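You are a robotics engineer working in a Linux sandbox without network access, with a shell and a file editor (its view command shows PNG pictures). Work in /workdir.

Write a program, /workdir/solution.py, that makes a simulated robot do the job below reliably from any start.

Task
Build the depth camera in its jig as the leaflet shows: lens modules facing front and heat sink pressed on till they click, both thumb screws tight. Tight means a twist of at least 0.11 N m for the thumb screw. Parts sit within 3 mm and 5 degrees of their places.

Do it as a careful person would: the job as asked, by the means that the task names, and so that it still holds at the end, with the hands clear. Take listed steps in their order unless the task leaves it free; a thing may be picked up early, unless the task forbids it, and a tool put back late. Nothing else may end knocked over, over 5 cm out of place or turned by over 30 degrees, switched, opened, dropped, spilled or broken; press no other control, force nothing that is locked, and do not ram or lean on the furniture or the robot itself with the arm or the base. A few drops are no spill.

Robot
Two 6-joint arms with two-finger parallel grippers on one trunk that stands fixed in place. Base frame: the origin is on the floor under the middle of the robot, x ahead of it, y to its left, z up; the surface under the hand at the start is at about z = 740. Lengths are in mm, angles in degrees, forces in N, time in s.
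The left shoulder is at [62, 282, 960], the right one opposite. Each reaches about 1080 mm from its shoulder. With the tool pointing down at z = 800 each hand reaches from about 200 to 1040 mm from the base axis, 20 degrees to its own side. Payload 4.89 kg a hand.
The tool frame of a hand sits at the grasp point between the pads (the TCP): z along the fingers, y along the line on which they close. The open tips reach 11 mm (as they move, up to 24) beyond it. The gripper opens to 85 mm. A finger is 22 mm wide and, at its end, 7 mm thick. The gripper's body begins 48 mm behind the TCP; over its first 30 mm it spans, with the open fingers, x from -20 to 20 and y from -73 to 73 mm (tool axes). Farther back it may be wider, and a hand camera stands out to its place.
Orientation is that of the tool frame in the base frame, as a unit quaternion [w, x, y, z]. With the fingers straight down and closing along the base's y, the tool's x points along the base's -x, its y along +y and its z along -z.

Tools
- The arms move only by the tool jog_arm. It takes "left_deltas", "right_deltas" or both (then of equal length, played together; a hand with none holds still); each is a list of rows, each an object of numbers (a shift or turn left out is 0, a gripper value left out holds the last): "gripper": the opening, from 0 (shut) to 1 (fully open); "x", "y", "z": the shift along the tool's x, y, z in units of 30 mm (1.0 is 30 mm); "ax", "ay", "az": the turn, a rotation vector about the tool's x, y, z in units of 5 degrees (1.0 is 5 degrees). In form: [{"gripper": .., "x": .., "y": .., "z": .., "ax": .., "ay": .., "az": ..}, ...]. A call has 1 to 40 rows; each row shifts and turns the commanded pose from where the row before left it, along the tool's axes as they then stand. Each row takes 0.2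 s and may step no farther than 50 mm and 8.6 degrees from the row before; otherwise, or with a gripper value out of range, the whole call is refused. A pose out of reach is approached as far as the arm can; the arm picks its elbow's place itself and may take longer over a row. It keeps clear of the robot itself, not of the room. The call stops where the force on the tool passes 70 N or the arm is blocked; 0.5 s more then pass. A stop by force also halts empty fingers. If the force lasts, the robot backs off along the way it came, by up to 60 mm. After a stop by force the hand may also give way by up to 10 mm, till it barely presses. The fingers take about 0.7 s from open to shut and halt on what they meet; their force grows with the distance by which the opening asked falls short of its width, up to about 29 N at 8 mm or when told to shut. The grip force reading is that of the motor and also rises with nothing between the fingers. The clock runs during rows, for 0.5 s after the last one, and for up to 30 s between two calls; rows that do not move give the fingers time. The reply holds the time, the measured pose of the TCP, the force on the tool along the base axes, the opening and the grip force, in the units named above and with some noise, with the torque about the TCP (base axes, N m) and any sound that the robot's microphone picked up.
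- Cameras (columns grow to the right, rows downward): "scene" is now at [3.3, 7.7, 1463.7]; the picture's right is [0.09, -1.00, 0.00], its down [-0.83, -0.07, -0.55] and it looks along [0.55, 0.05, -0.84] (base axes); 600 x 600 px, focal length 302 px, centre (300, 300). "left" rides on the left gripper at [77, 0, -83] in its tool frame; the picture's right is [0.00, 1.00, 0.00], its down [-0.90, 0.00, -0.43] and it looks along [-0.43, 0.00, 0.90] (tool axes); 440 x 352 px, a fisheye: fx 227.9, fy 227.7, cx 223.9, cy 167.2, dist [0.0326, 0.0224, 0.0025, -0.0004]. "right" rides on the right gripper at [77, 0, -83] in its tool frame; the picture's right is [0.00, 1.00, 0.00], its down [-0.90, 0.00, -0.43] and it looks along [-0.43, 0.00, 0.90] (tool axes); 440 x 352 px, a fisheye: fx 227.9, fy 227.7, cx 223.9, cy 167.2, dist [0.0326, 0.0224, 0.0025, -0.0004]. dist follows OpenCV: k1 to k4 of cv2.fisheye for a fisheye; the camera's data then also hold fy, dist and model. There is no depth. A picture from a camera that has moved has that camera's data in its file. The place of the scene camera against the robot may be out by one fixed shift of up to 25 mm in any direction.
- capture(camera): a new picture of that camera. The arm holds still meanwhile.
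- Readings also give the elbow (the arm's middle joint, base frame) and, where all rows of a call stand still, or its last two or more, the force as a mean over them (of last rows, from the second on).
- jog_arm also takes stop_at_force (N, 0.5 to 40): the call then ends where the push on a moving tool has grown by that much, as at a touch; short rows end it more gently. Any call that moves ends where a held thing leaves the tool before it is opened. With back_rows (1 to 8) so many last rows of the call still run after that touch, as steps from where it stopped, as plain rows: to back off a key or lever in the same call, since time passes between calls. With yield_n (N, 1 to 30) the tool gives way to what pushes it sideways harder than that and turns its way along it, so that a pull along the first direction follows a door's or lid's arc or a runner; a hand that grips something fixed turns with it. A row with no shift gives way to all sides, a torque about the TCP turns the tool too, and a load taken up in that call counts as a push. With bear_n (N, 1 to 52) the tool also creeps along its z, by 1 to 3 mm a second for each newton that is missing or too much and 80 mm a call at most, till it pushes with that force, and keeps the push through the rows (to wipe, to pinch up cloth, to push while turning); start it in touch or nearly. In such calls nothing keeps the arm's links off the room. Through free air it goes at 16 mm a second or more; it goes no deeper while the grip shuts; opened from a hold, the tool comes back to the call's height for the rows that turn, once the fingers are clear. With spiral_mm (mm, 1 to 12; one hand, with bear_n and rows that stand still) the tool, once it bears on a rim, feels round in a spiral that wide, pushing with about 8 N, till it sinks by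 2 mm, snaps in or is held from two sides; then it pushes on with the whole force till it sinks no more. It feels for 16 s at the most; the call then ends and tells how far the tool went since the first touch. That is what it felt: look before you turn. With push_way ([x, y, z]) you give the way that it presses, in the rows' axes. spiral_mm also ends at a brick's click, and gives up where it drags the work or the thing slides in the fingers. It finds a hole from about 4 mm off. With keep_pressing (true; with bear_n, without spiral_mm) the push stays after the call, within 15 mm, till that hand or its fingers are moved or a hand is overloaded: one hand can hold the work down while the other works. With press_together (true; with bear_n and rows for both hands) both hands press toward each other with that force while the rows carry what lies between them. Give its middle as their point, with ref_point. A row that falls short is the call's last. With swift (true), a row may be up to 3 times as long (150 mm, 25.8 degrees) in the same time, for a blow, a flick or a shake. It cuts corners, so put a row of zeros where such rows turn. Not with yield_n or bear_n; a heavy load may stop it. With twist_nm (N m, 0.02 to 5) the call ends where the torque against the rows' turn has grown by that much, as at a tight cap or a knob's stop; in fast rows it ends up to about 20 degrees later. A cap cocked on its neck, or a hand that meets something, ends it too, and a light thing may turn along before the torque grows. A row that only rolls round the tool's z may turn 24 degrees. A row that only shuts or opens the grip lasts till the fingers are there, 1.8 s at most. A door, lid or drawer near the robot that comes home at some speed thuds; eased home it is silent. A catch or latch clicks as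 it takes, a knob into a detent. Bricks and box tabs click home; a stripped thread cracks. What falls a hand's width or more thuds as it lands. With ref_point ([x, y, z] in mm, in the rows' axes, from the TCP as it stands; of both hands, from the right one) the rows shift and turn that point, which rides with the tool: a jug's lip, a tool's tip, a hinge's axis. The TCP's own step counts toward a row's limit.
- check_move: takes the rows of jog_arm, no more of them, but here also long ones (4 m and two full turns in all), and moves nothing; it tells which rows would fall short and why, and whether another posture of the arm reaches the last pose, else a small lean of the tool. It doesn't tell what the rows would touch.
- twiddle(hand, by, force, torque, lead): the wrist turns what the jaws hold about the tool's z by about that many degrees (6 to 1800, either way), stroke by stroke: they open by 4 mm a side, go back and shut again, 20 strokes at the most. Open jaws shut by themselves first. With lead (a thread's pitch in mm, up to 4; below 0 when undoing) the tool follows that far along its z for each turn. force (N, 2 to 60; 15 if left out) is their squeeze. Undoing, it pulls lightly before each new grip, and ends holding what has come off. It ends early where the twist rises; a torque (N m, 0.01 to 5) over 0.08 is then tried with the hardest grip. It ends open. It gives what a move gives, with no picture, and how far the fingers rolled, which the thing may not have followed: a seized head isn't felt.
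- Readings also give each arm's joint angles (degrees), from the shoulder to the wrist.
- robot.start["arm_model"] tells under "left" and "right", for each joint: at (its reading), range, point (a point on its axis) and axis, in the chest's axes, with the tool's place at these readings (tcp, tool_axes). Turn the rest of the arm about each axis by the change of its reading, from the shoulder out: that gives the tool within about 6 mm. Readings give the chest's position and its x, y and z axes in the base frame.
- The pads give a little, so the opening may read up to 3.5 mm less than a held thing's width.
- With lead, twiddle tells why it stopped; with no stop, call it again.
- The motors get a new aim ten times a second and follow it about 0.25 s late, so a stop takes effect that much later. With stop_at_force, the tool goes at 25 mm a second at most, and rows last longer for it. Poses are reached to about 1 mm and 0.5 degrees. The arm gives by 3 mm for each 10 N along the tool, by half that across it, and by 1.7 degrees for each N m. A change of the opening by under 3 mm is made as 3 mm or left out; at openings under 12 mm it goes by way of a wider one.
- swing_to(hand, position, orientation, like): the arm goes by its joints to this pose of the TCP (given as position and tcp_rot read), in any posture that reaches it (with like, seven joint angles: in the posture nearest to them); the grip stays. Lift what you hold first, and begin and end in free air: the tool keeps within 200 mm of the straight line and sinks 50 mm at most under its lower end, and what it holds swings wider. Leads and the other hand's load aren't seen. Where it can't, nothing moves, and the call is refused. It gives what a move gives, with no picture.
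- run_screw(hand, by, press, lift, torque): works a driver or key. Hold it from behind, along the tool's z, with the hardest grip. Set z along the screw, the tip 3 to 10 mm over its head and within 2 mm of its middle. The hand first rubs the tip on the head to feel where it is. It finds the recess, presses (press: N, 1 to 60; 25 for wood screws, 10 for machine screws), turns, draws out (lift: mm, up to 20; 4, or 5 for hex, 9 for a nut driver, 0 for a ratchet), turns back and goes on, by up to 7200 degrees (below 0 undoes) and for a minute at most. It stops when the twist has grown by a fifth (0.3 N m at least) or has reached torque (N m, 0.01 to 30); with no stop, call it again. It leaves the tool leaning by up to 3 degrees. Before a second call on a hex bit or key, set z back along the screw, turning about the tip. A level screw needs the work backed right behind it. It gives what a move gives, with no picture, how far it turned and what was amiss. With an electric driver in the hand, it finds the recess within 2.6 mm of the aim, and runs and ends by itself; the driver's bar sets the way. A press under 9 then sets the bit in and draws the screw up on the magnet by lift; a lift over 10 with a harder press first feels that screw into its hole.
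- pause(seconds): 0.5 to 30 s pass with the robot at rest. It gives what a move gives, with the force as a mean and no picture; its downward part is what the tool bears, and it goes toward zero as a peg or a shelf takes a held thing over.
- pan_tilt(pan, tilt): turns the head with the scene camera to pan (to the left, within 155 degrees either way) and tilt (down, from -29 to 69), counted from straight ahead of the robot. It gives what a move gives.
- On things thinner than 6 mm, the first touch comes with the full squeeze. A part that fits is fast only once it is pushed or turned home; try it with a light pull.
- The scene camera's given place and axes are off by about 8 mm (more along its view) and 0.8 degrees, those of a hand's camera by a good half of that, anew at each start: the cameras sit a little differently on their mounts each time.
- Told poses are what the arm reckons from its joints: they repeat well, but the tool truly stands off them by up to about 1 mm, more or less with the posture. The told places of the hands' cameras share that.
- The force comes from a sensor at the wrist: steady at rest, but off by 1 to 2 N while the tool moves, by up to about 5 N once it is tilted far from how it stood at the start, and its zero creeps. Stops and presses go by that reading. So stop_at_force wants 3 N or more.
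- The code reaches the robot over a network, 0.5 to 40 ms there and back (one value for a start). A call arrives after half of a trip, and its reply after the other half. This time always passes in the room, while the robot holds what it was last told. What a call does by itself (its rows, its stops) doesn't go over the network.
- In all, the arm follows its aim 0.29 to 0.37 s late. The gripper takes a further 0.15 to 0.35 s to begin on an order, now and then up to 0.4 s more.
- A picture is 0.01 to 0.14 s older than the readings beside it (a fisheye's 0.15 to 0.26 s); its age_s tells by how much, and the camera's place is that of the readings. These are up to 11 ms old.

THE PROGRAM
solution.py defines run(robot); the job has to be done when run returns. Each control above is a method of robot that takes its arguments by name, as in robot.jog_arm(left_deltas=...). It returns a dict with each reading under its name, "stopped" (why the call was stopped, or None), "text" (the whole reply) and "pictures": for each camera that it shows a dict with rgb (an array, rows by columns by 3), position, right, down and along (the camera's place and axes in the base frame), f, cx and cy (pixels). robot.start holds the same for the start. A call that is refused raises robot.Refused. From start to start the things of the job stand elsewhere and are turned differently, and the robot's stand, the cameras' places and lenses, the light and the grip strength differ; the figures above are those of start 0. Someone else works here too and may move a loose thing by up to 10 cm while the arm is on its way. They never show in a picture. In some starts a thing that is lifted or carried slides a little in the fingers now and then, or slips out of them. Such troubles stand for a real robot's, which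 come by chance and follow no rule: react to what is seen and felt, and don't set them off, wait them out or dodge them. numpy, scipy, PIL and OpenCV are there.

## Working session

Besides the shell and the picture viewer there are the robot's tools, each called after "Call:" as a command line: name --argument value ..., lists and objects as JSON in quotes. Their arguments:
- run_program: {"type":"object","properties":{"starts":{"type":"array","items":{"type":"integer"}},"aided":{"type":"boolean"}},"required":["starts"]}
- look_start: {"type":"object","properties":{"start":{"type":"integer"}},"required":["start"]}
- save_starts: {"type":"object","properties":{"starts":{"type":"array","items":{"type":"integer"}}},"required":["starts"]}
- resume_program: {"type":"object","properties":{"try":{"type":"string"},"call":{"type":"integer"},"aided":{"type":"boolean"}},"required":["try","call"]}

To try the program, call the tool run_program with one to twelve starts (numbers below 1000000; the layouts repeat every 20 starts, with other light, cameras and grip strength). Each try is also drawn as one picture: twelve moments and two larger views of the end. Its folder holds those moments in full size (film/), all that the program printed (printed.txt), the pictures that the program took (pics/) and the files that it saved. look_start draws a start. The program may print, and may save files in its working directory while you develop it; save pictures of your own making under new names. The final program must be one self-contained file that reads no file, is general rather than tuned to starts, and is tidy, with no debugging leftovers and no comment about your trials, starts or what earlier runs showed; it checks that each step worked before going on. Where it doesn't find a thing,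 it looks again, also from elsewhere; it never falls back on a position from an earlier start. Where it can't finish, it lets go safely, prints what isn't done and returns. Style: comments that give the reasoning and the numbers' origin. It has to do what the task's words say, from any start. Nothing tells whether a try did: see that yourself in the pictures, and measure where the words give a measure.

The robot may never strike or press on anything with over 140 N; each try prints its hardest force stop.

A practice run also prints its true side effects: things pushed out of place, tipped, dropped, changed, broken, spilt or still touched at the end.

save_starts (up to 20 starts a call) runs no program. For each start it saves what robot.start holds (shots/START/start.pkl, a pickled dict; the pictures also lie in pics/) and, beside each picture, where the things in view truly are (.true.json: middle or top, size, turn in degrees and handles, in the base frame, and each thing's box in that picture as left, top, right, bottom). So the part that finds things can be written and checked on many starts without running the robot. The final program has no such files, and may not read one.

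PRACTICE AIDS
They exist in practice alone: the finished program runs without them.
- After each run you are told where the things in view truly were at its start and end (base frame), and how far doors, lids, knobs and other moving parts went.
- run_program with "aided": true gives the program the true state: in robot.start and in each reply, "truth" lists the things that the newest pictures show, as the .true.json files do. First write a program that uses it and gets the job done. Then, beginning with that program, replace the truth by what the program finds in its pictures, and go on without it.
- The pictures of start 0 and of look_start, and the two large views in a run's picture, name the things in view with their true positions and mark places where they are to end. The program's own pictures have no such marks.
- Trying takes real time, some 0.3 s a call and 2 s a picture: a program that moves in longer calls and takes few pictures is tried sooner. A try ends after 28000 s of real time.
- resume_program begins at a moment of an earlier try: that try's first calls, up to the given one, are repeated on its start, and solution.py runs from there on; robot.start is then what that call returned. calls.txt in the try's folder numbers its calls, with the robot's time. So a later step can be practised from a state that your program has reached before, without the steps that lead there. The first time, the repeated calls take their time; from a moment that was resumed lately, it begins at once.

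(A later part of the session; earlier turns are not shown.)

```bash
cd /workdir && cat src/a_geom.py src/c_parts.py
```

```text
import re
from collections import namedtuple
from functools import cached_property, lru_cache

import cv2
import numpy as np
from scipy import ndimage
from scipy.spatial.transform import Rotation

# ---------------------------------------------------------------------------
# Poses are 4 x 4 matrices in mm; angles are in degrees.
# ---------------------------------------------------------------------------
X, Y, UP = np.eye(3)


def unit(v):
    v = np.asarray(v, float)
    return v / np.maximum(np.linalg.norm(v, axis=-1, keepdims=True), 1e-12)


def pose(position=(0, 0, 0), axes=None):
    T = np.eye(4)
    T[:3, 3] = position
    if axes is not None:
        T[:3, :3] = axes
    return T


def shift(x=0.0, y=0.0, z=0.0):
    return pose((x, y, z))


def turn(x=0.0, y=0.0, z=0.0):
    """The pose that turns by the rotation vector (x, y, z)."""
    return pose(axes=cv2.Rodrigues(np.radians([x, y, z], dtype=float))[0])


def motion(six):
    """The pose of three shifts and a rotation vector."""
    return shift(*six[:3]) @ turn(*six[3:])


def around(point, T):
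    """The turn T, made about that point."""
    return shift(*point) @ T @ shift(*np.negative(point))


def inv(T):
    return pose(-T[:3, :3].T @ T[:3, 3], T[:3, :3].T)


def apply(T, points):
    return np.asarray(points, float) @ T[:3, :3].T + T[:3, 3]


def rotvec(T):
    return Rotation.from_matrix(T[:3, :3]).as_rotvec(degrees=True)


def apart(A, B):
    """The distance and the angle between two poses."""
    return np.linalg.norm(A[:3, 3] - B[:3, 3]), np.linalg.norm(rotvec(inv(A) @ B))


def angle(a, b):
    return np.degrees(np.arccos(np.clip(unit(a) @ unit(b), -1, 1)))


def heading(v):
    return np.degrees(np.arctan2(v[1], v[0]))


def wrap(a):
    return (a + 180) % 360 - 180


def level(bearing):
    """The horizontal unit vector of that heading."""
    return np.array([np.cos(np.radians(bearing)), np.sin(np.radians(bearing)), 0.0])


def tipping(a, b):
    """The shortest turn, as a rotation vector, that takes direction a to b."""
    return unit(np.cross(a, b)) * angle(a, b)


def frame(position, z, y):
    """The pose whose z axis is z and whose y axis is as near to y as can be."""
    z = unit(z)
    x = unit(np.cross(y, z))
    return pose(position, np.stack([x, np.cross(z, x), z], 1))


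# ---------------------------------------------------------------------------
# The things. All sizes were measured on the parts with the hand cameras.
# Each part's frame is that of the finished camera seen from its front: x to the
# right, y to the back, z up.
# ---------------------------------------------------------------------------
BENCH_Z = 740.0      # the task's figure for the bench top
PAD_Z = 745.0        # the foam pads are 5 mm thick
JIG_Z = 750.0        # the jig's plate is 10 mm thick

CASE_FLOOR, CASE_TOP = 4.0, 36.0
POSTS = [(-40.0, 48.0), (40.0, 48.0)]
SOCKETS = {"red": (-30.0, -27.0), "yellow": (0.0, -27.0), "blue": (30.0, -27.0), "heat sink": (0.0, 27.0)}
BOARD_TOP, CHIP_TOP, CAN_TOP = 2.0, 2.7, 16.0
BOARD_IN_CASE = shift(0, -7, 8.3)   # the board's holes (y = 29) on the case's pins (y = 22)
PLATE_IN_CASE = shift(0, -56.1, CASE_FLOOR)
COVER_IN_CASE = shift(0, 0, CASE_TOP + 4)
HEAD_RADIUS, HEAD_HEIGHT, SHAFT_LENGTH = 9.0, 13.5, 9.3


def case_shape():
    """The case with its jig; the origin is the middle of the case's underside."""
    s = Shape(3.0, 12.0)
    s.box(-51.5, 51.5, -61, 61, 0, CASE_FLOOR, "", "beige")
    s.box(-51.5, 51.5, 58.3, 61, 0, CASE_TOP, "", "beige")
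    s.loop([(x, y, CASE_TOP) for x, y in [(-51.4, -60.9), (-51.4, 60.9), (51.4, 60.9), (51.4, -60.9),
                                          (48.6, -60.9), (48.6, 58.1), (-48.6, 58.1), (-48.6, -60.9)]])
    s.line((-48, 58.1, CASE_FLOOR), (48, 58.1, CASE_FLOOR))
    s.box(-76.7, 76.7, -83.4, 83.4, -10, -0.3, "top")
    for k in (-1, 1):
        s.box(k * 48.6, k * 51.4, -60.9, 60.9, 0, CASE_TOP, "", "beige")
        s.line((k * 48.6, -50, CASE_FLOOR), (k * 48.6, 58, CASE_FLOOR))
        s.rod((k * 40, 48.1, CASE_FLOOR), CASE_TOP - CASE_FLOOR, 5.75, paint="yellow")
        s.circle((k * 40, 48.1, CASE_TOP), 2.6)
        for y0, y1 in ((-60.9, -58.7), (-53.5, -51.3)):
            s.box(k * 43.7, k * 48.6, y0, y1, CASE_FLOOR, 33.8, "top")
        for j in (-1, 1):
            s.line((k * 51.4, j * 60.9, 10), (k * 51.4, j * 60.9, CASE_TOP))
            s.circle((k * 69.1, j * 76.1, -0.3), 4.9)
            s.box(k * 30, k * 52, j * 61.5, j * 71.5, -0.3, 2.5, "", "black")
            s.box(k * 52, k * 62, j * 35, j * 71.5, -0.3, 8, "", "black")
    return s


def pad_shape(side):
    """The origin is the middle of the top. The left pad has rails, the right one tubes and the plate's holder."""
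    s = Shape(4.0, 12.0)
    s.box(-115, 115, -100, 100, BENCH_Z - PAD_Z, 0, "top")
    s.face(*s.boxes[-1], 2, 1, "pink")
    if side == "left":
        for x in (19.5, 69.5):
            s.box(x - 3.5, x + 3.5, 2, 86, 0, 8, "top")
    else:
        s.box(-81, 21, -80.5, -69.5, 0, 8, "top")
        for y in (0, 60):
            s.rod((75, y, 0), 16, 10)
    return s


def board_shape():
    """The origin is the middle of the board's underside. The metal can is its handle."""
    s = Shape(2.5, 6.0)
    s.box(-41.8, 41.8, -40.8, 40.8, 0, BOARD_TOP, "top")
    s.face(*s.boxes[-1], 2, 1, "green")
    s.box(-19.8, 19.8, -1.8, 9.7, BOARD_TOP, CAN_TOP - 0.3, "top sides")
    s.face(*s.boxes[-1], 2, 1, "grey")
    s.box(-8.2, 8.2, 19.8, 34.2, BOARD_TOP, 2.5, "top")
    for k in (-1, 1):
        s.circle((k * 33, 29, BOARD_TOP), 2.65)
    for name, (x, y) in SOCKETS.items():
        a, b = (18.55, 9.55) if name == "heat sink" else (9.55, 8.55)
        for wall in (0, 1.95):
            s.rectangle(x - a - wall, x + a + wall, y - b - wall, y + b + wall, 4.6)
        for k in (-1, 1):
            for wall in ((x + k * a, x + k * (a + 1.95), y - b, y + b), (x - a, x + a, y + k * b, y + k * (b + 1.95))):
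                s.box(*wall, BOARD_TOP, 4.5, "")
                s.face(*s.boxes[-1], 2, 1, "black" if name == "heat sink" else name)
    return s


def lens_shape(paint):
    """The origin is the middle of the foot; the barrel points to -y. Only its chamfer tells the foot from a flank."""
    s = Shape(1.5, 4.0)
    s.box(-9, 9, -8, 8, 2, 19, paint=paint)
    s.box(-7.9, 7.9, -6.9, 6.9, 0, 2, "foot", paint)
    s.rod((0, -13, 10.8), 5, 5.75, axis=1, paint="black")
    return s


def sink_shape():
    """The origin is the middle of the foot; five fins run along x. Its flanks mirror whatever it stands on."""
    s = Shape(2.0, 4.0)
    s.box(-17.9, 17.9, -9, 9, 0, 17.7, "top sides", "odd")
    s.face(*s.boxes[-1], 2, 1, "fins")
    for y in np.arange(-7.1, 8, 2.03):
        s.line((-17, y, 17.7), (17, y, 17.7))
    return s


def plate_shape():
    """The origin is the middle of the lower edge."""
    s = Shape(2.0, 5.0)
    s.box(-47.4, 47.4, -1.85, 1.85, 3.2, 27, "")
    s.box(-44.2, 44.2, -1.85, 1.85, 0, 30.2, "", "teal")
    # The three windows show no teal, nor does the strip that stands in the holder.
    s.patches = [(p, *rest) for p, *rest in s.patches
                 if p[2] > 8 and min(np.hypot(p[0] - x, p[2] - 14) for x in (-30, 0, 30)) > 9.5]
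    outline = [(-44.2, 0), (-47.4, 3.2), (-47.4, 27), (-44.2, 30.2), (44.2, 30.2), (47.4, 27), (47.4, 3.2), (44.2, 0)]
    for y in (-1.85, 1.85):
        s.loop([(x, y, z) for x, z in outline])
        for x in (-30, 0, 30):
            s.circle((x, y, 13.6), 9.5, axis=1, above=0.7)    # lower down, the window's wall blurs its edge
    for x, z in outline:
        s.line((x, -1.85, z), (x, 1.85, z))
    return s


def cover_shape():
    """The origin is the middle of the upper face; a rim under the cover fits into the case."""
    s = Shape(3.0, 8.0)
    s.box(-51.3, 51.3, -60.9, 60.9, -4, 0, "top")
    s.face(*s.boxes[-1], 2, 1, "beige")
    s.box(-47, 47, -50, 40, -7, -4, "")
    s.box(-7.35, 7.35, -33.6, 29.1, 0, 11.6)
    s.face(*s.boxes[-1], 2, 1, "beige")
    for x, y in POSTS:
        s.circle((x, y, 0), 3.0)
        s.circle((x, y, 0), 3.0)    # twice, for only the holes tell the back from the front
    return s


def screw_shape():
    """The origin is where the shaft meets the head; z points out of the head."""
    s = Shape(1.5, 3.5)
    # The head's rims and the tip are rounded: their edges show 0.9 mm short of the ends.
    s.rod((0, 0, 0.9), HEAD_HEIGHT - 1.7, HEAD_RADIUS, paint="black")
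    s.rod((0, 0, 0.9 - SHAFT_LENGTH), SHAFT_LENGTH, 2.3, edges="sides foot", paint="steel")
    return s


def tip_reach(gap):
    """How far the finger tips stand beyond the TCP: they swing on 57.5 mm links, from 11 mm (open) to 24."""
    return np.sqrt(57.5 ** 2 - (gap / 2 - 5.5) ** 2) - 33.0


@lru_cache(maxsize=64)
def hand_shape(gap, camera=False):
    """The gripper in its tool frame. Its edges are those of the pads that face the camera."""
    s, tip = Shape(1.5), tip_reach(gap)
    for k in (-1, 1):
        inner, outer = k * (gap / 2 + 1.4), k * (gap / 2 + 6.6)
        s.loop([(11, inner, tip - 3.9), (11, outer, tip - 3.9), (11, outer, tip - 37.9), (11, inner, tip - 37.9)])
        s.box(-11, 11, k * gap / 2, k * (gap / 2 + 7), tip - 38, tip, "")
        s.box(-8, 8, k * gap / 2, k * (gap / 2 + 13), tip - 38, tip - 6, "")
        s.box(-13, 13, k * gap / 2, k * (gap / 2 + 20), tip - 50, tip - 34, "")
        s.box(-19, 19, k * (gap / 2 + 1), k * (gap / 2 + 32), -60, tip - 45, "")
    s.box(-20, 20, -73, 73, -90, -52, "")
    s.box(-60, 40, -45, 45, -150, -75, "")
    if camera:
        s.box(40, 100, -25, 25, -130, -76, "")
    return s


CASE = case_shape()
```

```bash
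cd /workdir && cat src/d_view.py src/e_find.py
```

```text
# ---------------------------------------------------------------------------
# Pictures, and fitting shapes to their edges.
# ---------------------------------------------------------------------------
MOUNT = frame((77, 0, -83), (-0.430, 0, 0.903), (-0.903, 0, -0.430))    # a hand's camera in its tool frame

# A paint is told by the log ratios of red and of blue to green, after dividing by the bench's grey. Light and
# shade move it along a line: the table gives the two ends and the scatter round it, as measured in the pictures.
PAINTS = {"red": ((0.5, 0), (1.2, -0.07), 0.15), "yellow": ((0.2, -0.5), (0.25, -1.3), 0.15),
          "blue": ((-0.05, 0.35), (-0.5, 0.55), 0.12), "green": ((-0.15, -0.13), (-0.8, -0.48), 0.1),
          "teal": ((-0.12, 0.06), (-0.6, 0.12), 0.06), "beige": ((0.06, -0.07), (0.08, -0.16), 0.04),
          "pink": ((0.2, 0.025), (0.35, 0.02), 0.07), "grey": ((0, 0), (0, 0.02), 0.09),
          "black": ((0, 0), (0.1, 0.02), 0.13)}


def bench_colour(rgb):
    """The commonest of the nearly neutral colours in a picture."""
    pixels = cv2.blur(rgb.astype(np.float32), (5, 5))[::3, ::3].reshape(-1, 3)
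    pixels = pixels[(pixels.min(1) > 70) & (pixels.max(1) < 245)]
    tints = np.log(pixels[:, [0, 2]] / pixels[:, [1]])
    counts = ndimage.gaussian_filter(np.histogram2d(*tints.T, 40, [[-0.2, 0.2]] * 2)[0], 1)
    commonest = np.array(np.unravel_index(counts.argmax(), counts.shape)) / 100 - 0.195
    return np.median(pixels[np.linalg.norm(tints - commonest, axis=1) < 0.025], 0)


class View:
    """One picture of a hand camera, with all that tells where it was taken from."""

    def __init__(self, picture, arm):
        self.rgb = picture["rgb"]
        # Scaled to one mean brightness, so that edge strengths mean the same in any light.
        self.image = self.rgb.astype(np.float32) * np.float32(140 / max(np.percentile(self.rgb, 70), 20))
        self.size = np.array(self.rgb.shape[1::-1])
        self.focal = np.array([picture["f"], picture["fy"]])
        self.centre = np.array([picture["cx"], picture["cy"]])
        self.dist = np.asarray(picture["dist"], float)
        self.told = frame(picture["position"] + arm.offset, picture["along"], picture["down"])
        self.tool = self.told @ inv(MOUNT)
        self.arm, self.gap = arm, arm.gap
        self.hand = hand_shape(round(arm.gap, 1))

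    @property
    def pose(self):
        return self.told @ self.arm.mount_error

    def pixels(self, local):
        """Points in the camera's own frame to pixels, by OpenCV's fisheye model."""
        r = np.maximum(np.hypot(local[..., 0], local[..., 1]), 1e-9)
        t = np.arctan2(r, local[..., 2])
        bent = t * np.polyval([*self.dist[::-1], 1.0], t * t)
        return local[..., :2] * (bent / r)[..., None] * self.focal + self.centre

    def project(self, points):
        return self.pixels(apply(inv(self.pose), points))

    def rays(self, uv):
        m = (np.asarray(uv, float) - self.centre) / self.focal
        bent = np.maximum(np.linalg.norm(m, axis=-1), 1e-9)
        t = bent
        for _ in range(10):
            t = bent / np.polyval([*self.dist[::-1], 1.0], t * t)
        local = np.concatenate([m * (np.sin(t) / bent)[..., None], np.cos(t)[..., None]], -1)
        return local @ self.pose[:3, :3].T

    def on_plane(self, uv, z):
        d, eye = self.rays(uv), self.pose[:3, 3]
        return eye + d * ((z - eye[2]) / np.minimum(d[..., 2], -1e-3))[..., None]

    def sees(self, points, others=(), margin=4):
        """Which points (base frame) are in the picture and hidden neither by the hand nor by the others."""
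        uv, eye = self.project(points), self.pose[:3, 3]
        free = ((uv > margin) & (uv < self.size - 1 - margin)).all(1)
        for shape, T, grow in [(self.hand, self.tool, 1.2)] + [(s, T, -0.05) for s, T in others]:
            free &= ~shape.hides(apply(inv(T), points), apply(inv(T), eye), grow)
        return free

    @cached_property
    def open_pixels(self):
        """1 where the picture shows the room, 0 on the hand and along the border."""
        grid = np.stack(np.meshgrid(*(np.arange(1.5, n, 4) for n in self.size)), -1)
        to_tool = inv(self.tool) @ self.pose
        far = apply(inv(self.tool), self.pose[:3, 3] + 300 * self.rays(grid.reshape(-1, 2)))
        free = ~self.hand.hides(far, to_tool[:3, 3], 3.0).reshape(grid.shape[:2])
        free = np.kron(free, np.ones((4, 4), np.float32))
        return np.pad(free[1:-1, 1:-1], 1)

    @cached_property
    def paints(self):
        """For each paint a map from 1 (the pixel has it) to -1 (it has not); 0 where nothing is known."""
        colour = cv2.GaussianBlur(self.rgb.astype(np.float32), (0, 0), 0.8) / np.float32(self.arm.white)
        logs = np.log(colour + 0.1)    # the 0.1 keeps the grain of dark pixels from looking like colour
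        tint, light = logs[..., [0, 2]] - logs[..., [1]], colour.max(2)
        maps = {}
        for name, (a, b, scatter) in PAINTS.items():
            along = np.subtract(b, a)
            off = tint - a - np.clip((tint - a) @ along / (along @ along), 0, 1)[..., None] * along
            maps[name] = np.exp(-0.5 * (off ** 2).sum(2) / scatter ** 2)
        maps["black"] *= np.clip((0.68 - light) / 0.2, 0, 1)
        # Parts lie on the pads and hide them: only the bare bench speaks against a pad.
        maps["pink"] = 0.5 + 0.5 * (maps["pink"] - maps["grey"] * (1 - maps["beige"]) * (1 - maps["pink"]))
        # Bare metal has no colour of its own. It shows as grey that differs from the ground round it.
        ground = cv2.medianBlur(self.rgb, 61) / np.float32(self.arm.white)
        maps["odd"] = np.clip(np.linalg.norm(colour - ground, axis=2) / 0.3, 0, 1)
        maps["steel"] = maps["grey"] * maps["odd"] * np.clip((light - 0.3) / 0.15, 0, 1)
        ripple = np.sqrt(cv2.GaussianBlur((light - cv2.GaussianBlur(light, (0, 0), 2)) ** 2, (0, 0), 2))
        maps["fins"] = cv2.GaussianBlur(maps["grey"] * np.maximum(maps["odd"], np.clip(ripple / 0.08, 0, 1))
                                        * np.clip((cv2.GaussianBlur(light, (0, 0), 2) - 0.4) / 0.15, 0, 1), (0, 0), 1)
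        return {name: np.float32((2 * m - 1) * self.open_pixels) for name, m in maps.items()}

    def outline(self, shape, T, others=()):
        """The visible edge points of a shape: in its own frame, in the picture, and their directions there."""
        eye = apply(inv(T), self.pose[:3, 3])
        points, tangents = shape.edges(eye)
        placed = apply(T, points)
        uv = self.project(placed)
        d = self.project(apply(T, points + tangents)) - uv
        keep = np.linalg.norm(d, axis=1) > 0.3 * self.focal[0] / np.linalg.norm(eye)    # not seen end on
        if shape is not self.hand:
            keep &= ~shape.hides(points, eye) & self.sees(placed, others)
        return points[keep], uv[keep], unit(d[keep])


def sample(image, uv, how=cv2.INTER_LINEAR):
    flat = np.asarray(uv, np.float32).reshape(-1, np.shape(uv)[-2], 2)
    values = cv2.remap(image, flat[..., 0], flat[..., 1], how, borderMode=cv2.BORDER_REPLICATE)
    return values.reshape(*np.shape(uv)[:-1], -1)


class Matches:
    """For each visible edge point of a shape, the colour step in the picture within reach pixels across it."""

    def __init__(self, view, shape, T, reach, others=()):
        self.view = view
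        self.points, uv, along = view.outline(shape, T, others)
        self.normals = along[:, ::-1] * [-1, 1]
        self.offsets = self.weights = np.zeros(len(uv))
        self.found = uv
        if not len(uv):
            return
        s = np.arange(-reach - 1.5, reach + 1.51, 0.25)
        across = uv[:, None] + s[:, None] * self.normals[:, None]
        profile = sum(sample(view.image, across + k * along[:, None], cv2.INTER_CUBIC) for k in (-1.2, 0, 1.2)) / 3
        slope = np.linalg.norm(ndimage.gaussian_filter1d(profile, 2, axis=1, order=1) * 4, axis=2)
        before, here, after = slope[:, :-2], slope[:, 1:-1], slope[:, 2:]
        peaks = (here >= before) & (here > after) & (np.abs(s[1:-1]) <= reach)
        merit = peaks * np.minimum(here, 25) * np.exp(-0.5 * (s[1:-1] / (0.6 * reach)) ** 2)
        best = np.arange(len(uv)), merit.argmax(1)
        a, b, c = before[best], here[best], after[best]
        # Grain alone makes steps of up to about 3 grey levels a pixel; from 15 on an edge is beyond doubt.
        self.weights = np.clip((b - 3) / 12, 0, 1) * (merit[best] > 0)
        top = s[1:-1][best[1]] + 0.125 * (a - c) / np.minimum(a - 2 * b + c, -1e-6)
        self.offsets = np.where(self.weights > 0, top, 0)
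        self.found = uv + self.offsets[:, None] * self.normals

    def errors(self, in_camera):
        return ((self.view.pixels(apply(in_camera, self.points)) - self.found) * self.normals).sum(1)

    def agreement(self):
        return self.weights * np.exp(-0.5 * (self.offsets / 0.7) ** 2)


def improve(errors, x, weights, scale, sigmas):
    """One robust Gauss-Newton step on errors(x), with a pull of x towards zero as loose as sigmas."""
    e = errors(x)
    J = np.stack([(errors(x + 0.01 * d) - e) / 0.01 for d in np.eye(len(x))], 1)
    pull, step = 1 / np.asarray(sigmas, float) ** 2, np.zeros(len(x))
    for _ in range(5):
        w = weights / (1 + ((e + J @ step) / scale) ** 2) ** 2
        step = -np.linalg.solve(J.T @ (J * w[:, None]) + np.diag(pull), J.T @ (w * e) + pull * x)
    return x + step


def fit(shape, guess, views, sigmas, reaches=(3, 2, 1.5, 1.2), others=(), about=None):
    """Moves a shape onto its edges in the views. Gives the pose and the share of the edges that agree.

    sigmas are the shifts and turns to be expected, in the frame about (the guess itself if none is given).
    """
    about = guess if about is None else about
    own, x = inv(about) @ guess, np.zeros(6)
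    cameras = [inv(view.pose) @ about for view in views]
    for reach in reaches:
        sets = [Matches(view, shape, about @ motion(x) @ own, reach, others) for view in views]

        def errors(x):
            T = motion(x) @ own
            return np.concatenate([m.errors(camera @ T) for m, camera in zip(sets, cameras)])

        x = improve(errors, x, np.concatenate([m.weights for m in sets]), 0.5 * reach, sigmas)
    T = about @ motion(x) @ own
    return T, agreement(shape, T, views, others)


def agreement(shape, T, views, others=()):
    shares = np.concatenate([Matches(view, shape, T, 1.5, others).agreement() for view in views])
    return shares.sum() / (len(shares) + 8)    # a few chance hits on a mostly hidden shape must not count


# ---------------------------------------------------------------------------
# Finding things: a colour tells roughly where, the painted skin how it lies, the edges exactly.
# ---------------------------------------------------------------------------
RANDOM = np.random.default_rng(0)


def spots(paint, size, views, height=BENCH_Z + 15):
    """The places on the bench where a patch of that paint and length stands out, best first."""
    cell = 3.0
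    grid = np.stack(np.meshgrid(np.arange(250, 1050, cell), np.arange(-750, 750, cell), [height]), -1)[:, :, 0]
    found, seen = 0, 0
    for view in views:
        uv = view.project(grid)
        # Flat lines of sight smear every upright thing over the bench, so they count for little.
        weight = np.clip(unit(view.pose[:3, 3] - grid)[..., 2] - 0.55, 0, 0.3)
        found += weight * np.maximum(sample(view.paints[paint], uv)[..., 0], 0)
        seen += weight * sample(view.open_pixels, uv)[..., 0]
    share = ndimage.gaussian_filter(found / np.maximum(seen, 0.2), 0.25 * size / cell)
    # A lead or a long edge of the same colour goes on beyond the patch.
    ring = [ndimage.shift(share, spoke[:2] * (0.85 * size + 8) / cell, order=0) for spoke in spokes_round(2, 16)]
    merit = share - 0.7 * np.max(ring, 0)
    peaks = (share == ndimage.maximum_filter(share, int(size / cell))) & (merit > 0.01)
    return list(grid[peaks][np.argsort(-merit[peaks])])


def evidence(shape, poses, views):
    """For each pose: the skin's area (mm2) that shows the right paint less that with a wrong one, and all in sight."""
    points, normals, paints = shape.skin
    names, layer = np.unique(paints, return_inverse=True)
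    net = whole = 0
    for view in views:
        in_camera = np.float32(inv(view.pose) @ poses)
        axes = in_camera[:, :3, :3].transpose(0, 2, 1)
        local = points @ axes + in_camera[:, None, :3, 3]
        to_eye = -(axes @ in_camera[:, :3, 3:])[..., 0] - shape.centre
        area = np.maximum(-((normals @ axes) * unit(local)).sum(2), 0) * shape.skin_in_sight[(to_eye @ SIGHT_LINES.T).argmax(1)]
        uv = np.clip(view.pixels(local), 0, view.size - 1) + layer[:, None] * [0, view.size[1]]
        values = sample(np.vstack([view.paints[name] for name in names]), uv)[..., 0]
        net, whole = net + (area * values).sum(1), whole + (area * (values != 0)).sum(1)
    return net / len(views), whole / len(views)


def paint_share(shape, T, views):
    """From 1, if all of the skin that is in sight shows its paint, to -1."""
    net, whole = evidence(shape, T[None], views)
    return net[0] / (whole[0] + 20)


def jittered(poses, centre, shifts, turns):
    """Each pose shifted, and turned about centre (in its own frame), at random along and about the base's axes."""
    new = poses.copy()
    spin = Rotation.from_rotvec(RANDOM.normal(size=(len(poses), 3)) * turns, degrees=True).as_matrix()
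    new[:, :3, :3] = spin @ poses[:, :3, :3]
    new[:, :3, 3] += (poses[:, :3, :3] - new[:, :3, :3]) @ centre + RANDOM.normal(size=(len(poses), 3)) * shifts
    return new


def search(shape, spot, views, ups, tilt):
    """The best few poses near that spot, by evolution from random ones. ups are the shape's axes that may point up."""
    corners, centre, radius = shape.hull[::max(1, len(shape.hull) // 150)], shape.centre, shape.radius

    def merit(poses):
        # Nothing sinks into the bench, and little lies higher than the pads and their rails.
        foot = (poses[:, 2, :3] @ corners.T).min(1) + poses[:, 2, 3] - BENCH_Z
        return evidence(shape, poses, views)[0] - radius * (np.maximum(-1 - foot, 0) + 0.03 * np.maximum(foot - 5, 0))

    poses = np.array([turn(z=RANDOM.uniform(0, 360)) @ inv(frame((0, 0, 0), ups[i % len(ups)], (0.6, 0.5, 0.4)))
                      for i in range(360)])
    poses[:, :3, 3] = spot - poses[:, :3, :3] @ centre
    poses = jittered(poses, centre, (0.15 * radius, 0.15 * radius, 2), (tilt / 2, tilt / 2, 0))
    merits = merit(poses)
    # Many lines of descent at first, so that look-alike poses are all tried; then fewer, with finer steps.
    for lines, step in ((36, 1.0), (18, 0.6), (9, 0.35), (4, 0.2)):
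        best = np.argsort(-merits)[:lines]
        poses, merits = poses[best], merits[best]
        for _ in range(6):
            young = jittered(np.repeat(poses, 144 // lines, 0), centre, step * (1.5 + 0.04 * radius),
                             step * np.array([tilt / 3, tilt / 3, 9]))
            young_merits = merit(young).reshape(lines, -1)
            pick = young_merits.argmax(1)
            better = young_merits.max(1) > merits
            poses[better] = young.reshape(lines, -1, 4, 4)[better, pick[better]]
            merits = np.maximum(merits, young_merits.max(1))
    order = np.argsort(-merits)
    return poses[order], merits[order]


def settle(shape, guesses, views, others, tilt):
    """The best edge fit from any of the guesses, and then from shaken copies of it: edges side by side can trap a fit."""
    def best(poses):
        return max((fit(shape, T, views, [3, 3, 3, tilt, tilt, 6], (4, 3, 2, 1.5, 1.2), others, shift(*apply(T, shape.centre)))
                    for T in poses), key=lambda result: result[1] + 0.5 * paint_share(shape, result[0], views))

    T = best(guesses)[0]
    shaken = jittered(np.array([T] * 5), shape.centre, (1.5, 1.5, 2), (tilt / 2, tilt / 2, 3))
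    return best([T, shift(z=3) @ T, shift(z=-3) @ T, *shaken])


def find_pad(shape, views, places):
    """A pad lies flat on the bench, with its back away from the robot."""
    results = [(None, 0.0)]
    for place in places:
        for T in search(shape, place, views, [UP], 0)[0]:
            results += [fit(shape, shift(*T[:2, 3], PAD_Z) @ turn(z=(heading(T[:3, 0]) + way) % 180 - 180), views,
                            [10, 10, 0.5, 0.1, 0.1, 5], (8, 6, 4, 3, 2, 1.5)) for way in (0, 90)]
    return max(results, key=lambda result: result[1])


def find_case(view, places):
    """The case as one picture shows it, wherever the camera truly sits, and the share of its edges that agree."""
    results = [(None, 0.0)]
    for place in places:
        T = search(CASE, place, [view], [UP], 0)[0][0]
        results += [fit(CASE, shift(*T[:2, 3], JIG_Z + off) @ turn(z=heading(T[:3, 0])), [view],
                        [10, 10, 10, 0.5, 0.5, 5], (6, 4, 3, 2, 1.5)) for off in (-8, 0, 8)]
    return max(results, key=lambda result: result[1])


def calibrate(arm, views, case):
    """Finds how the camera truly sits on the hand, and the case as this arm reckons it, from views of the case."""
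    x = np.zeros(12)

    def errors(x):
        mount, T = motion(x[:6]), case @ motion(x[6:])
        return np.concatenate([m.errors(inv(m.view.told @ mount) @ T) for m in sets]
                              + [m.errors(inv(MOUNT @ mount)) for m in pads])

    def step(scale):
        # The task gives the mount's error as about 4 mm and half a degree.
        return improve(errors, x, np.concatenate([m.weights for m in sets] + [4 * m.weights for m in pads]),
                       scale, [4, 4, 6, 0.5, 0.5, 0.5, 20, 20, 1, 0.3, 0.3, 10])

    # The case has many edges side by side, so each picture is first matched by itself.
    sets = [Matches(view, CASE, find_case(view, [apply(case, (0, 0, 15))])[0], 1.5) for view in views]
    pads = []
    for scale in (30, 8, 3, 1):
        x = step(scale)
    # Then the finger pads join in: they tie the camera to the grip.
    for reach in (6, 4, 3, 2, 1.5, 1.2):
        arm.mount_error = motion(x[:6])
        sets = [Matches(view, CASE, case @ motion(x[6:]), min(reach, 2)) for view in views]
        pads = [Matches(view, view.hand, view.tool, reach) for view in views]
        x = step(0.5 * reach)
    arm.mount_error, case = motion(x[:6]), case @ motion(x[6:])
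    return case, min(agreement(CASE, case, [view]) for view in views)
```

```bash
cd /workdir && cat dev/dbg.py dev/data.py dev/s2.py dev/r3.py; cat src/b_shape.py | head -175
```

```text
# ---- dev only
import json as _json, time as _time
_LOG=open('calls.jsonl','w') if not globals().get('OFFLINE') else None
_call=Arm.call
def _logged(self,control,**a):
    import sys
    t=_time.time(); r=_call(self,control,**a); _N[0]+=1
    f=sys._getframe(1); names=[]
    while f and len(names)<7: names.append(f.f_code.co_name); f=f.f_back
    d={k:v for k,v in r.items() if k not in('pictures',)}
    d.update(control=control,side=self.side,stack=names,aim=self.aim.round(4).tolist(),mount=self.mount_error.round(5).tolist(),offset=self.offset.tolist(),gap=self.gap,real=_time.time()-t,
             args={k:(len(v) if k.endswith('deltas') else v) for k,v in a.items()},tag=getattr(self,'tag',None))
    _LOG.write(_json.dumps(d,default=lambda o:np.asarray(o).tolist())+'\n'); _LOG.flush()
    for line in ([] if control=="check_move" else r["text"].split("\n")):
        if not line.startswith(('clock','left_','right_','chest','head pan','left joints','right joints','stopped in row','strokes')) and line.strip() and line!='taken': print('   >>',r.get('clock'),line[:300])
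    return r
if _LOG: Arm.call=_logged
_N=[0]
def note(**d):
    if _LOG:
        with open('notes.jsonl','a') as f: f.write(_json.dumps(dict(d,call=_N[0]),default=lambda o:np.asarray(o).tolist())+'\n')
_print=print
def print(*a,**k):
    t=' '.join(str(x) for x in a)
    with open('dev.txt','a') as f: f.write('%d %s\n'%(_N[0],t))
    if t.startswith(('Giving','The ','!')) and not t.endswith('is fitted.'): _print(t)
def fmt(T): return '%s %s'%(np.round(T[:3,3],2).tolist(),np.round(rotvec(T),2).tolist())

class Resumed:
    def __init__(s,robot):
        s.r=robot; st=dict(robot.start)
        if len(st.get('pictures',{}))<3:
            st=dict(robot.pause(seconds=.5)); st['pictures']={}; tr={}
            for c in('scene','left','right'):
                r=robot.capture(camera=c); st['pictures'][c]=r['pictures'][c]
                for t in r.get('truth',[]): tr[t['name'],str(t.get('centre'))]=t
            st['truth']=list(tr.values())
            st['arm_model']={h:{'point':[[60,y,0]]} for h,y in(('left',420),('right',-420))}
        s.start=st
    def __getattr__(s,n): return getattr(s.r,n)
import sys,glob,json,os,pickle,time
sys.path.insert(0,'/workdir/dev')
from logs import *
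OFFLINE=True
for _f in sorted(glob.glob('/workdir/src/*.py')): exec(compile(open(_f).read(),_f,'exec'))
def fmt(T): return '%s %s'%(np.round(T[:3,3],2).tolist(),np.round(rotvec(T),2).tolist())
def note(**d): pass
def tile(ims,cols):
    H=max(i.shape[0] for i in ims);W=max(i.shape[1] for i in ims)
    M=np.zeros((H*((len(ims)+cols-1)//cols),W*cols,3),np.uint8)
    for k,i in enumerate(ims): M[k//cols*H:k//cols*H+i.shape[0],k%cols*W:k%cols*W+i.shape[1]]=i
    return M
class FakeArm:
    def __init__(s,side): s.side=side; s.gap=85; s.mount_error=np.eye(4); s.sign=1 if side=='left' else -1; s.offset=np.zeros(3)
def rundir(s): return [d for d in glob.glob(f'/workdir/runs/0*_start{s}') if d.split('/')[-1][:3] in('009','010','011')][0]
def load(run,mounts=True,logged=False):
    s=None
    if isinstance(run,int): s=run; run=rundir(run)
    arms={k:FakeArm(k) for k in('left','right')}; V=[]
    for c,f in caps(run):
        p=json.load(open(f[:-4]+'.json')); p['rgb']=cv2.imread(f)[...,::-1].copy(); a=arms[c['side']]; a.gap=c['gap']
        if logged: a.mount_error=np.array(c['mount']); a.offset=np.array(c.get('offset',[0,0,0]))
        v=View(p,a); v.tag=c['tag'] or ''; v.truth=c.get('truth',[]); v.name=f.split('/')[-1][:-4]; v.stack=c['stack']; v.file=f; V.append(v)
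    if mounts and s is not None and os.path.exists('/workdir/dev/mounts.pkl'):
        M=pickle.load(open('/workdir/dev/mounts.pkl','rb'))
        for k in arms: arms[k].mount_error,arms[k].case=M[s,k]
        for k,a in arms.items():
            a.offset=np.array([0,0,750-a.case[2,3]]); a.case=shift(*a.offset)@a.case
            for v in V:
                if v.arm is a: v.told=shift(*a.offset)@v.told; v.tool=shift(*a.offset)@v.tool
    for a in arms.values():
        B=[bench_colour(v.rgb) for v in V if v.arm is a][:5] if s is None else [bench_colour(v.rgb) for v in V if v.arm is a and v.tag in('first','calib')]
        if B: a.white=np.median(B,0)
    return arms,V
def true(V,name):
    return [t for v in V for t in v.truth if t['name']==name]
def overlay(v,shape,T,sc=4,pad=8,reach=1.5,others=(),size=None,dots=True):
    m=Matches(v,shape,T,reach,others); q=v.project(apply(T,m.points))
    if not len(q): return np.zeros((10,10,3),np.uint8)
    lo=np.maximum(q.min(0).astype(int)-pad,0); hi=q.max(0).astype(int)+pad
    if size: sc=size/max(hi-lo)
    im=cv2.resize((255*(v.rgb[lo[1]:hi[1],lo[0]:hi[0],::-1]/255.)**.7).astype(np.uint8),None,fx=sc,fy=sc,interpolation=cv2.INTER_CUBIC)
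    if dots:
        for p,ww in zip(q,m.agreement()): cv2.circle(im,tuple(((p-lo+.5)*sc*16-8).astype(int)),14,(0,255,0) if ww>.3 else (0,0,255),-1,cv2.LINE_AA,4)
    return im[::-1,::-1].copy()
def label(im,t):
    im=np.ascontiguousarray(im); cv2.putText(im,str(t),(2,12),0,.45,(0,0,0),3); cv2.putText(im,str(t),(2,12),0,.45,(0,255,255),1); return im
def crop(v,P,mm,size=220):
    P=np.array(P,float); c=v.project(P[None])[0]; r=mm*228/np.linalg.norm(v.pose[:3,3]-P)
    s=size/(2*r); M=np.array([[-s,0,size/2+s*c[0]],[0,-s,size/2+s*c[1]]])
    return (255*(cv2.warpAffine(v.rgb[...,::-1],M,(size,size),flags=cv2.INTER_CUBIC)/255.)**.8).astype(np.uint8)
exec(open('/workdir/dev/data.py').read())
P={p.name:p for p in parts_in_order(None)}
TRUE={Board:'circuit board',Lens:'lens module',Sink:'heat sink',Plate:'face plate',Cover:'camera cover',Screw:'thumb screw'}
OFF={Board:(0,0,8),Lens:(0,-2.5,9.5),Sink:(0,0,9),Plate:(0,0,15.75),Cover:(0,0,3),Screw:(0,0,2.1)}
for run in sorted(glob.glob('runs/%s_*'%sys.argv[1])):
    C=calls(run); last=None
    for n in map(json.loads,open(run+'/notes.jsonl')):
        if n['kind']!='in_hand': continue
        c=C[n['call']-1]; p=P[n['part']]; tool=np.array(n['tool']); H=np.array(n['held'])
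        exp=apply(tool@H,OFF[type(p)]); tr=[t for t in c['truth'] if t['name']==TRUE[type(p)] and np.linalg.norm(exp-t['centre'])<25]
        if not tr: print(run[-2:],n['call'],p.name,'no truth'); continue
        t=min(tr,key=lambda t:np.linalg.norm(exp-t['centre'])); d=(t['centre']-exp)@tool[:3,:3]
        ab=shift(z=20); L=inv(ab)@np.array(n['loose'])@inv(H)@ab
        row=(run[-2:],p.name,d.round(),t['tilt'])
        if np.abs(d).max()>1.7 or abs(t['tilt']-angle((tool@H)[:3,2],UP))>1.6 or abs(L[0,3])>1.3 or abs(rotvec(L)[1])>2:
            if str(row)!=last: print(run[-2:],n['call'],p.name[:12],'true d(tool)',d.round(1),'tilt',t['tilt'],'exp %.0f'%angle((tool@H)[:3,2],UP),'| loose x %.1f swivel %.1f'%(L[0,3],rotvec(L)[1]))
            last=str(row)
exec(open('/workdir/dev/data.py').read())
# r3 run first last x y z mm : crops
run=sys.argv[1]; arms,V=load(run,logged=True); a,b=int(sys.argv[2]),int(sys.argv[3]); P=[float(x) for x in sys.argv[4:7]]; mm=float(sys.argv[7])
size=int(sys.argv[8]) if len(sys.argv)>8 else 320
ims=[label(crop(v,P,mm,size),v.name+' '+[s for s in v.stack if s not in('look','look_closely')][0]) for v in V if a<=int(v.name.split('_')[0])<=b and v.sees(np.array([P]),margin=-20)[0]|True and np.linalg.norm(v.tool[:3,3]-P)<200]
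cv2.imwrite('v/a.png',tile(ims,min(len(ims),1280//size)))


# ---------------------------------------------------------------------------
# Shapes: the edges and colours that a camera sees of a thing, and the solids that it is made of.
# ---------------------------------------------------------------------------
SIGHT_LINES = unit(np.random.default_rng(0).normal(size=(400, 3)))    # about 10 degrees apart


def spokes_round(axis, n):
    t = 2 * np.pi * np.arange(n)[:, None] / n
    return np.cos(t) * np.eye(3)[(axis + 1) % 3] + np.sin(t) * np.eye(3)[(axis + 2) % 3]


class Shape:
    """Points along edges, painted patches of surface, and the boxes and rods that block a view or a finger."""

    def __init__(self, spacing=2.0, grain=4.0):
        self.spacing, self.grain = spacing, grain
        self.points, self.tangents = np.zeros((0, 3)), np.zeros((0, 3))
        self.boxes, self.rods, self.patches = [], [], []

    def count(self, length):
        return max(1, int(round(length / self.spacing)))

    def add(self, points, tangents):
        self.points = np.vstack([self.points, points])
        self.tangents = np.vstack([self.tangents, np.broadcast_to(tangents, points.shape)])

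    def line(self, a, b):
        a, b = np.array(a, float), np.array(b, float)
        length = np.linalg.norm(b - a)
        margin = min(1.0 / length, 0.4)    # corners blur into each other: keep 1 mm off them
        n = self.count(length)
        t = margin + (1 - 2 * margin) * (np.arange(n) + 0.5) / n
        self.add(a + t[:, None] * (b - a), (b - a) / length)

    def loop(self, corners):
        for a, b in zip(corners, corners[1:] + corners[:1]):
            self.line(a, b)

    def rectangle(self, x0, x1, y0, y1, z):
        self.loop([(x0, y0, z), (x1, y0, z), (x1, y1, z), (x0, y1, z)])

    def circle(self, centre, radius, axis=2, above=-2.0):
        spokes = spokes_round(axis, max(10, self.count(2 * np.pi * radius)))
        spokes = spokes[spokes[:, 2] > above]
        self.add(centre + radius * spokes, np.cross(np.eye(3)[axis], spokes))

    def steps(self, a, b):
        n = max(1, int(round((b - a) / self.grain)))
        return a + (b - a) * (np.arange(n) + 0.5) / n

    def face(self, low, high, axis, side, paint):
        """Paints the lower (side -1) or upper (1) face across that axis of the box from low to high."""
        ticks = [self.steps(a, b) for a, b in zip(low, high)]
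        ticks[axis] = [high[axis] if side > 0 else low[axis]]
        points = np.stack(np.meshgrid(*ticks), -1).reshape(-1, 3)
        area = np.prod(np.delete(np.subtract(high, low), axis)) / len(points)
        self.patches += [(p, side * area * np.eye(3)[axis], paint) for p in points]

    def box(self, x0, x1, y0, y1, z0, z1, edges="top sides foot", paint=None):
        (x0, x1), (y0, y1) = sorted((x0, x1)), sorted((y0, y1))
        self.boxes.append([(x0, y0, z0), (x1, y1, z1)])
        for axis in range(3 if paint else 0):
            for side in (-1, 1):
                self.face(*self.boxes[-1], axis, side, paint)
        if "top" in edges:
            self.rectangle(x0, x1, y0, y1, z1)
        if "foot" in edges:
            self.rectangle(x0, x1, y0, y1, z0)
        if "sides" in edges:
            for x in (x0, x1):
                for y in (y0, y1):
                    self.line((x, y, z0), (x, y, z1))

    def rod(self, start, length, radius, axis=2, edges="top sides foot", paint=None):
        start, along = np.array(start, float), np.eye(3)[axis]
        self.rods.append((start, length, radius, axis, self.count(length) if "sides" in edges else 0))
        if "foot" in edges:
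            self.circle(start, radius, axis)
        if "top" in edges:
            self.circle(start + length * along, radius, axis)
        if paint:
            spokes, heights = spokes_round(axis, max(8, int(7 * radius / self.grain))), self.steps(0, length)
            wall, end = 2 * np.pi * radius * length / len(spokes) / len(heights), np.pi * radius ** 2 / len(spokes) / 2
            for spoke in spokes:
                self.patches += [(start + radius * spoke + h * along, wall * spoke, paint) for h in heights]
                for r in (0.5 * radius, 0.87 * radius):    # two rings of equal area
                    self.patches += [(start + r * spoke, -end * along, paint),
                                     (start + r * spoke + length * along, end * along, paint)]

    @cached_property
    def skin(self):
        """The patches that lie open: their places, their outward normals as long as their areas, their paints."""
        points, normals, paints = (np.array(column) for column in zip(*self.patches))
        bare = self.distance(points + 0.2 * unit(normals)) > 0
        return points[bare].astype(np.float32), normals[bare].astype(np.float32), paints[bare]

    @cached_property
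    def skin_in_sight(self):
        """For each of SIGHT_LINES, which patches of the skin are not hidden by the shape itself."""
        return np.array([~self.hides(self.skin[0], self.centre + 200 * line) for line in SIGHT_LINES])

    @cached_property
    def hull(self):
        """Points along the edges of the solids, to measure how near they come to another shape."""
        wire = Shape(3.0)
        for (x0, y0, z0), (x1, y1, z1) in self.boxes:
            wire.box(x0, x1, y0, y1, z0, z1)
            wire.add(np.array(np.meshgrid((x0, x1), (y0, y1), (z0, z1))).reshape(3, -1).T, UP)
        for start, length, radius, axis, _ in self.rods:
            wire.rod(start, length, radius, axis)
        return wire.points

    @cached_property
    def centre(self):
        return (self.hull.min(0) + self.hull.max(0)) / 2

    @cached_property
    def radius(self):
        return np.linalg.norm(self.hull - self.centre, axis=1).max()

    def distance(self, points):
        """How far each point is from the solids; below 0 inside them."""
        beyond = [np.maximum(np.subtract(low, points), points - high) for low, high in self.boxes]
        for start, length, radius, axis, _ in self.rods:
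            p = points - start
            beyond.append(np.stack([np.linalg.norm(np.delete(p, axis, 1), axis=1) - radius,
                                    np.abs(p[:, axis] - length / 2) - length / 2], 1))
        return np.min([np.linalg.norm(np.maximum(b, 0), axis=1) + np.minimum(b.max(1), 0) for b in beyond], 0)

    def edges(self, eye):
        """All edge points and directions, with the outlines of the rods as seen from eye."""
        points, tangents = [self.points], [self.tangents]
        for start, length, radius, axis, n in self.rods:
            along = np.eye(3)[axis]
            to_eye = (eye - start) * (1 - along)
            c = min(radius / max(np.linalg.norm(to_eye), 1e-6), 1.0)
            spine = start + along * (1 + (length - 2) * (np.arange(n)[:, None] + 0.5) / max(n, 1))
            for side in (-1, 1):
                out = c * unit(to_eye) + side * np.sqrt(1 - c * c) * np.cross(along, unit(to_eye))
                points.append(spine + radius * out)
                tangents.append(np.tile(along, (n, 1)))
        return np.vstack(points), np.vstack(tangents)

    def hides(self, points, eye, grow=-0.05):
        """Which of the points lie behind the solids, each grown by that much, as seen from eye."""
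        d = eye - points
        d = np.where(np.abs(d) < 1e-9, 1e-9, d)
        hidden = np.zeros(len(points), bool)
        if self.boxes:
            b = np.array(self.boxes, float)
            t0 = (b[:, 0, None] - grow - points) / d
            t1 = (b[:, 1, None] + grow - points) / d
            enter, leave = np.minimum(t0, t1).max(2), np.maximum(t0, t1).min(2)
            hidden |= ((enter < leave) & (leave > 0) & (enter < 1)).any(0)
        for start, length, radius, axis, _ in self.rods:
            across = [i for i in range(3) if i != axis]
            p, q = (points - start)[:, across], d[:, across]
            a, b = (q * q).sum(1), (p * q).sum(1)
            square = b * b - a * ((p * p).sum(1) - (radius + grow) ** 2)
            root = np.sqrt(np.maximum(square, 0))
            t0 = (start[axis] - grow - points[:, axis]) / d[:, axis]
            t1 = (start[axis] + length + grow - points[:, axis]) / d[:, axis]
            enter = np.maximum((-b - root) / a, np.minimum(t0, t1))
            leave = np.minimum((root - b) / a, np.maximum(t0, t1))
            hidden |= (square > 0) & (enter < leave) & (leave > 0) & (enter < 1)
        return hidden
```

```bash
cd /workdir && ls runs/016_start42/ | head; grep -n "face plate" runs/016_start42/dev.txt | head -5; awk '/sightings face plate/{c++} c>=1' runs/016_start42/dev.txt | grep -n -E "face plate|lowered|base|gripped" | cut -c1-220 | head -50
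```

```text
calls.jsonl
calls.txt
dev.txt
film
film.png
notes.jsonl
pics
printed.txt
solution.py
8:38 sightings face plate [(0.89, [584.0, -233.0, 760.0]), (-1.97, [773.0, 660.0, 751.0])]
86:215 make_out face plate [ 584. -233.  760.] -> [586.64, -234.25, 748.32] [-0.0, -0.01, -96.1] tilt 0 sure 0.67
88:216 plan face plate cost 6 open 18 seating True pick [586.64, -234.24, 797.42] [120.32, -133.87, 0.02] lean 0 roll 78 end [639.11, -20.12, 803.09] [127.26, -127.3, -0.0] lean 0 roll 66 room 20.0
89:218 hover face plate [0.36, 0.31, -0.0] [-0.0, 0.0, 0.26] share 0.65 paint 0.89
91:223 in hand face plate tight [-0.14, -0.08, -0.0] [-0.11, 0.01, -0.03] 0.71 loose [4.82, -0.07, 0.15] [-0.11, -2.89, 0.02] 0.74 paint 0.77 gap 4.0
1:38 sightings face plate [(0.89, [584.0, -233.0, 760.0]), (-1.97, [773.0, 660.0, 751.0])]
12:52 gripped 12.0 37.6 [-0.22 -0.08  0.33] missed [0.31 0.12 0.09]
14:55 base [-0.04, 0.03, 0.01] [-0.0, 0.0, -0.09] 0.84
15:57 lowered -0.07 aside [0.0, 0.0, 0.0] [0.0, 0.0, 0.0] dxy [ 0.36 -0.34] F [-0.1  0.1  1.2] [-0.01, -0.07, 0.01]
21:82 gripped 21.6 37.3 [-0.19 -0.01  0.54] missed [ 0.46 -0.34 -0.16]
23:85 base [0.33, -0.41, 0.01] [0.0, -0.0, -0.1] 0.73
24:87 lowered 0.20 aside [0.0, 0.0, 0.0] [0.0, 0.0, 0.0] dxy [-0.2   0.16] F [ 0.  -0.3  1.6] [0.05, -0.04, -0.02]
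31:103 base now [-0.55, 0.4, -0.01] [-0.0, -0.0, 0.13] 0.67
37:117 gripped 21.6 37.5 [ 0.12 -0.26  0.44] missed [-0.36 -0.07  0.14]
39:120 base [-0.06, 0.07, 0.01] [0.0, -0.0, -0.1] 0.73
40:122 lowered -0.10 aside [0.0, 0.0, 0.0] [0.0, 0.0, 0.0] dxy [-0.14 -0.47] F [-0.1 -0.3  1.2] [0.02, -0.02, 0.01]
46:137 base now [-0.27, 0.5, -0.0] [-0.0, -0.0, 0.15] 0.64
52:151 gripped 21.6 37.9 [-0.07 -0.04  0.44] missed [ 0.3  -0.34 -0.06]
54:154 base [-0.03, 0.04, 0.0] [-0.0, 0.0, -0.09] 0.69
55:156 lowered -0.19 aside [0.0, 0.0, 0.0] [0.0, 0.0, 0.0] dxy [-0.29 -0.06] F [ 0.2 -0.1  1.2] [0.02, 0.01, 0.0]
61:171 base now [-0.99, 0.22, -0.03] [-0.0, -0.0, -0.1] 0.62
67:185 gripped 36.0 37.6 [-0.16  0.24  0.66] missed [ 0.66 -0.07  0.08]
69:188 base [-0.19, 0.31, 0.0] [-0.0, -0.0, -0.03] 0.56
70:190 lowered -0.07 aside [0.0, 0.0, 0.0] [0.0, 0.0, 0.0] dxy [-0.36 -0.21] F [-0.1  0.2  1.2] [-0.03, -0.03, 0.02]
76:205 base now [-1.3, 0.02, -0.03] [-0.0, -0.0, 0.03] 0.65
79:215 make_out face plate [ 584. -233.  760.] -> [586.64, -234.25, 748.32] [-0.0, -0.01, -96.1] tilt 0 sure 0.67
81:216 plan face plate cost 6 open 18 seating True pick [586.64, -234.24, 797.42] [120.32, -133.87, 0.02] lean 0 roll 78 end [639.11, -20.12, 803.09] [127.26, -127.3, -0.0] lean 0 roll 66 room 20.0
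82:218 hover face plate [0.36, 0.31, -0.0] [-0.0, 0.0, 0.26] share 0.65 paint 0.89
83:220 gripped 4.0 34.2 [ 0.02 -0.6   0.43] missed [-0.59 -0.18 -0.09]
84:223 in hand face plate tight [-0.14, -0.08, -0.0] [-0.11, 0.01, -0.03] 0.71 loose [4.82, -0.07, 0.15] [-0.11, -2.89, 0.02] 0.74 paint 0.77 gap 4.0
85:223 base [-1.13, -0.12, -0.01] [-0.0, -0.0, 0.21] 0.68
86:225 lowered 33.13 aside [0.0, 0.0, 0.0] [0.0, 0.0, 0.0] dxy [0.49 0.43] F [-0.3 -0.4  1.2] [0.12, -0.01, 0.0]
87:228 in hand face plate tight [-0.2, -0.08, -0.0] [-0.07, -0.01, -0.08] 0.79 loose [4.94, -0.09, 0.15] [-0.09, -2.92, -0.06] 0.81 paint 0.75 gap 4.0
88:228 base [-1.1, -0.2, -0.0] [0.0, -0.0, 0.24] 0.68
89:230 lowered 33.13 aside [0.0, 0.7, 0.0] [0.0, 0.0, 0.0] dxy [0.06 0.14] F [-0.1 -0.2  1.4] [0.14, -0.03, -0.01]
90:233 in hand face plate tight [-0.11, -0.08, -0.0] [-0.05, -0.01, -0.12] 0.80 loose [5.0, -0.09, 0.16] [-0.07, -2.97, -0.07] 0.81 paint 0.78 gap 4.0
91:233 base [-1.03, 0.05, -0.0] [0.0, -0.0, 0.19] 0.69
92:235 lowered 33.12 aside [0.0, -0.7, 0.0] [0.0, 0.0, 0.0] dxy [-0.6  -0.02] F [-0.1 -0.2  1.6] [0.19, -0.03, -0.02]
93:238 in hand face plate tight [-0.17, -0.07, -0.0] [-0.05, 0.02, -0.11] 0.81 loose [4.93, -0.08, 0.16] [-0.07, -3.01, -0.07] 0.81 paint 0.79 gap 4.0
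94:238 base [-1.07, 0.01, -0.0] [0.0, -0.0, 0.2] 0.69
95:240 lowered 33.12 aside [0.0, 0.0, 0.0] [0.0, 0.0, 0.8] dxy [0.82 0.62] F [ 0.1 -0.2  0.6] [0.09, -0.04, 0.0]
96:243 in hand face plate tight [0.01, 0.19, -0.0] [-0.01, 0.03, 0.16] 0.54 loose [5.12, 0.21, 0.15] [-0.02, -2.93, 0.13] 0.60 paint 0.77 gap 4.0
97:243 base [-1.22, -0.01, -0.0] [0.0, -0.0, 0.14] 0.68
98:245 lowered 33.33 aside [0.0, 0.0, 0.0] [0.0, 0.0, -0.8] dxy [-0.42 -0.16] F [0.1 0.3 1.5] [0.1, -0.03, 0.01]
99:248 in hand face plate tight [-0.12, -0.07, -0.0] [-0.05, -0.01, -0.11] 0.82 loose [-1.21, -0.06, 0.22] [-0.03, 4.14, -0.1] 0.82 paint 0.77 gap 4.0
100:248 base [-1.14, -0.01, 0.0] [0.0, -0.0, 0.15] 0.68
101:250 lowered 31.52 aside [0.0, 1.4, 0.0] [0.0, 0.0, 0.0] dxy [-0.15  0.03] F [-0.  -1.2  0.6] [0.13, -0.04, -0.01]
102:253 in hand face plate tight [-0.21, 0.12, -0.0] [-0.05, -0.02, 0.17] 0.58 loose [4.97, 0.15, 0.15] [-0.18, -2.88, 0.19] 0.65 paint 0.75 gap 4.0
103:253 base [-1.11, 0.08, -0.01] [-0.0, -0.0, 0.16] 0.69
104:255 lowered 33.03 aside [0.0, -1.4, 0.0] [0.0, 0.0, 0.0] dxy [-0.03  0.06] F [ 0.  -0.   1.3] [0.12, -0.04, 0.0]
105:258 in hand face plate tight [-0.1, -0.06, -0.0] [-0.03, -0.01, -0.13] 0.83 loose [5.01, -0.08, 0.16] [-0.06, -3.06, -0.06] 0.83 paint 0.78 gap 4.0
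106:258 base [-0.87, -0.15, -0.01] [-0.0, -0.0, 0.16] 0.69
107:260 lowered 33.23 aside [0.0, 0.7, 0.0] [0.0, 0.0, 0.8] dxy [0.26 0.4 ] F [-0.1 -0.4  1.9] [0.15, -0.06, 0.02]
108:263 in hand face plate tight [-0.14, -0.06, -0.0] [-0.04, -0.03, -0.1] 0.84 loose [-1.25, -0.05, 0.22] [-0.02, 4.12, -0.1] 0.84 paint 0.75 gap 4.0
109:263 base [-0.86, -0.03, -0.0] [-0.0, -0.0, 0.12] 0.67
```

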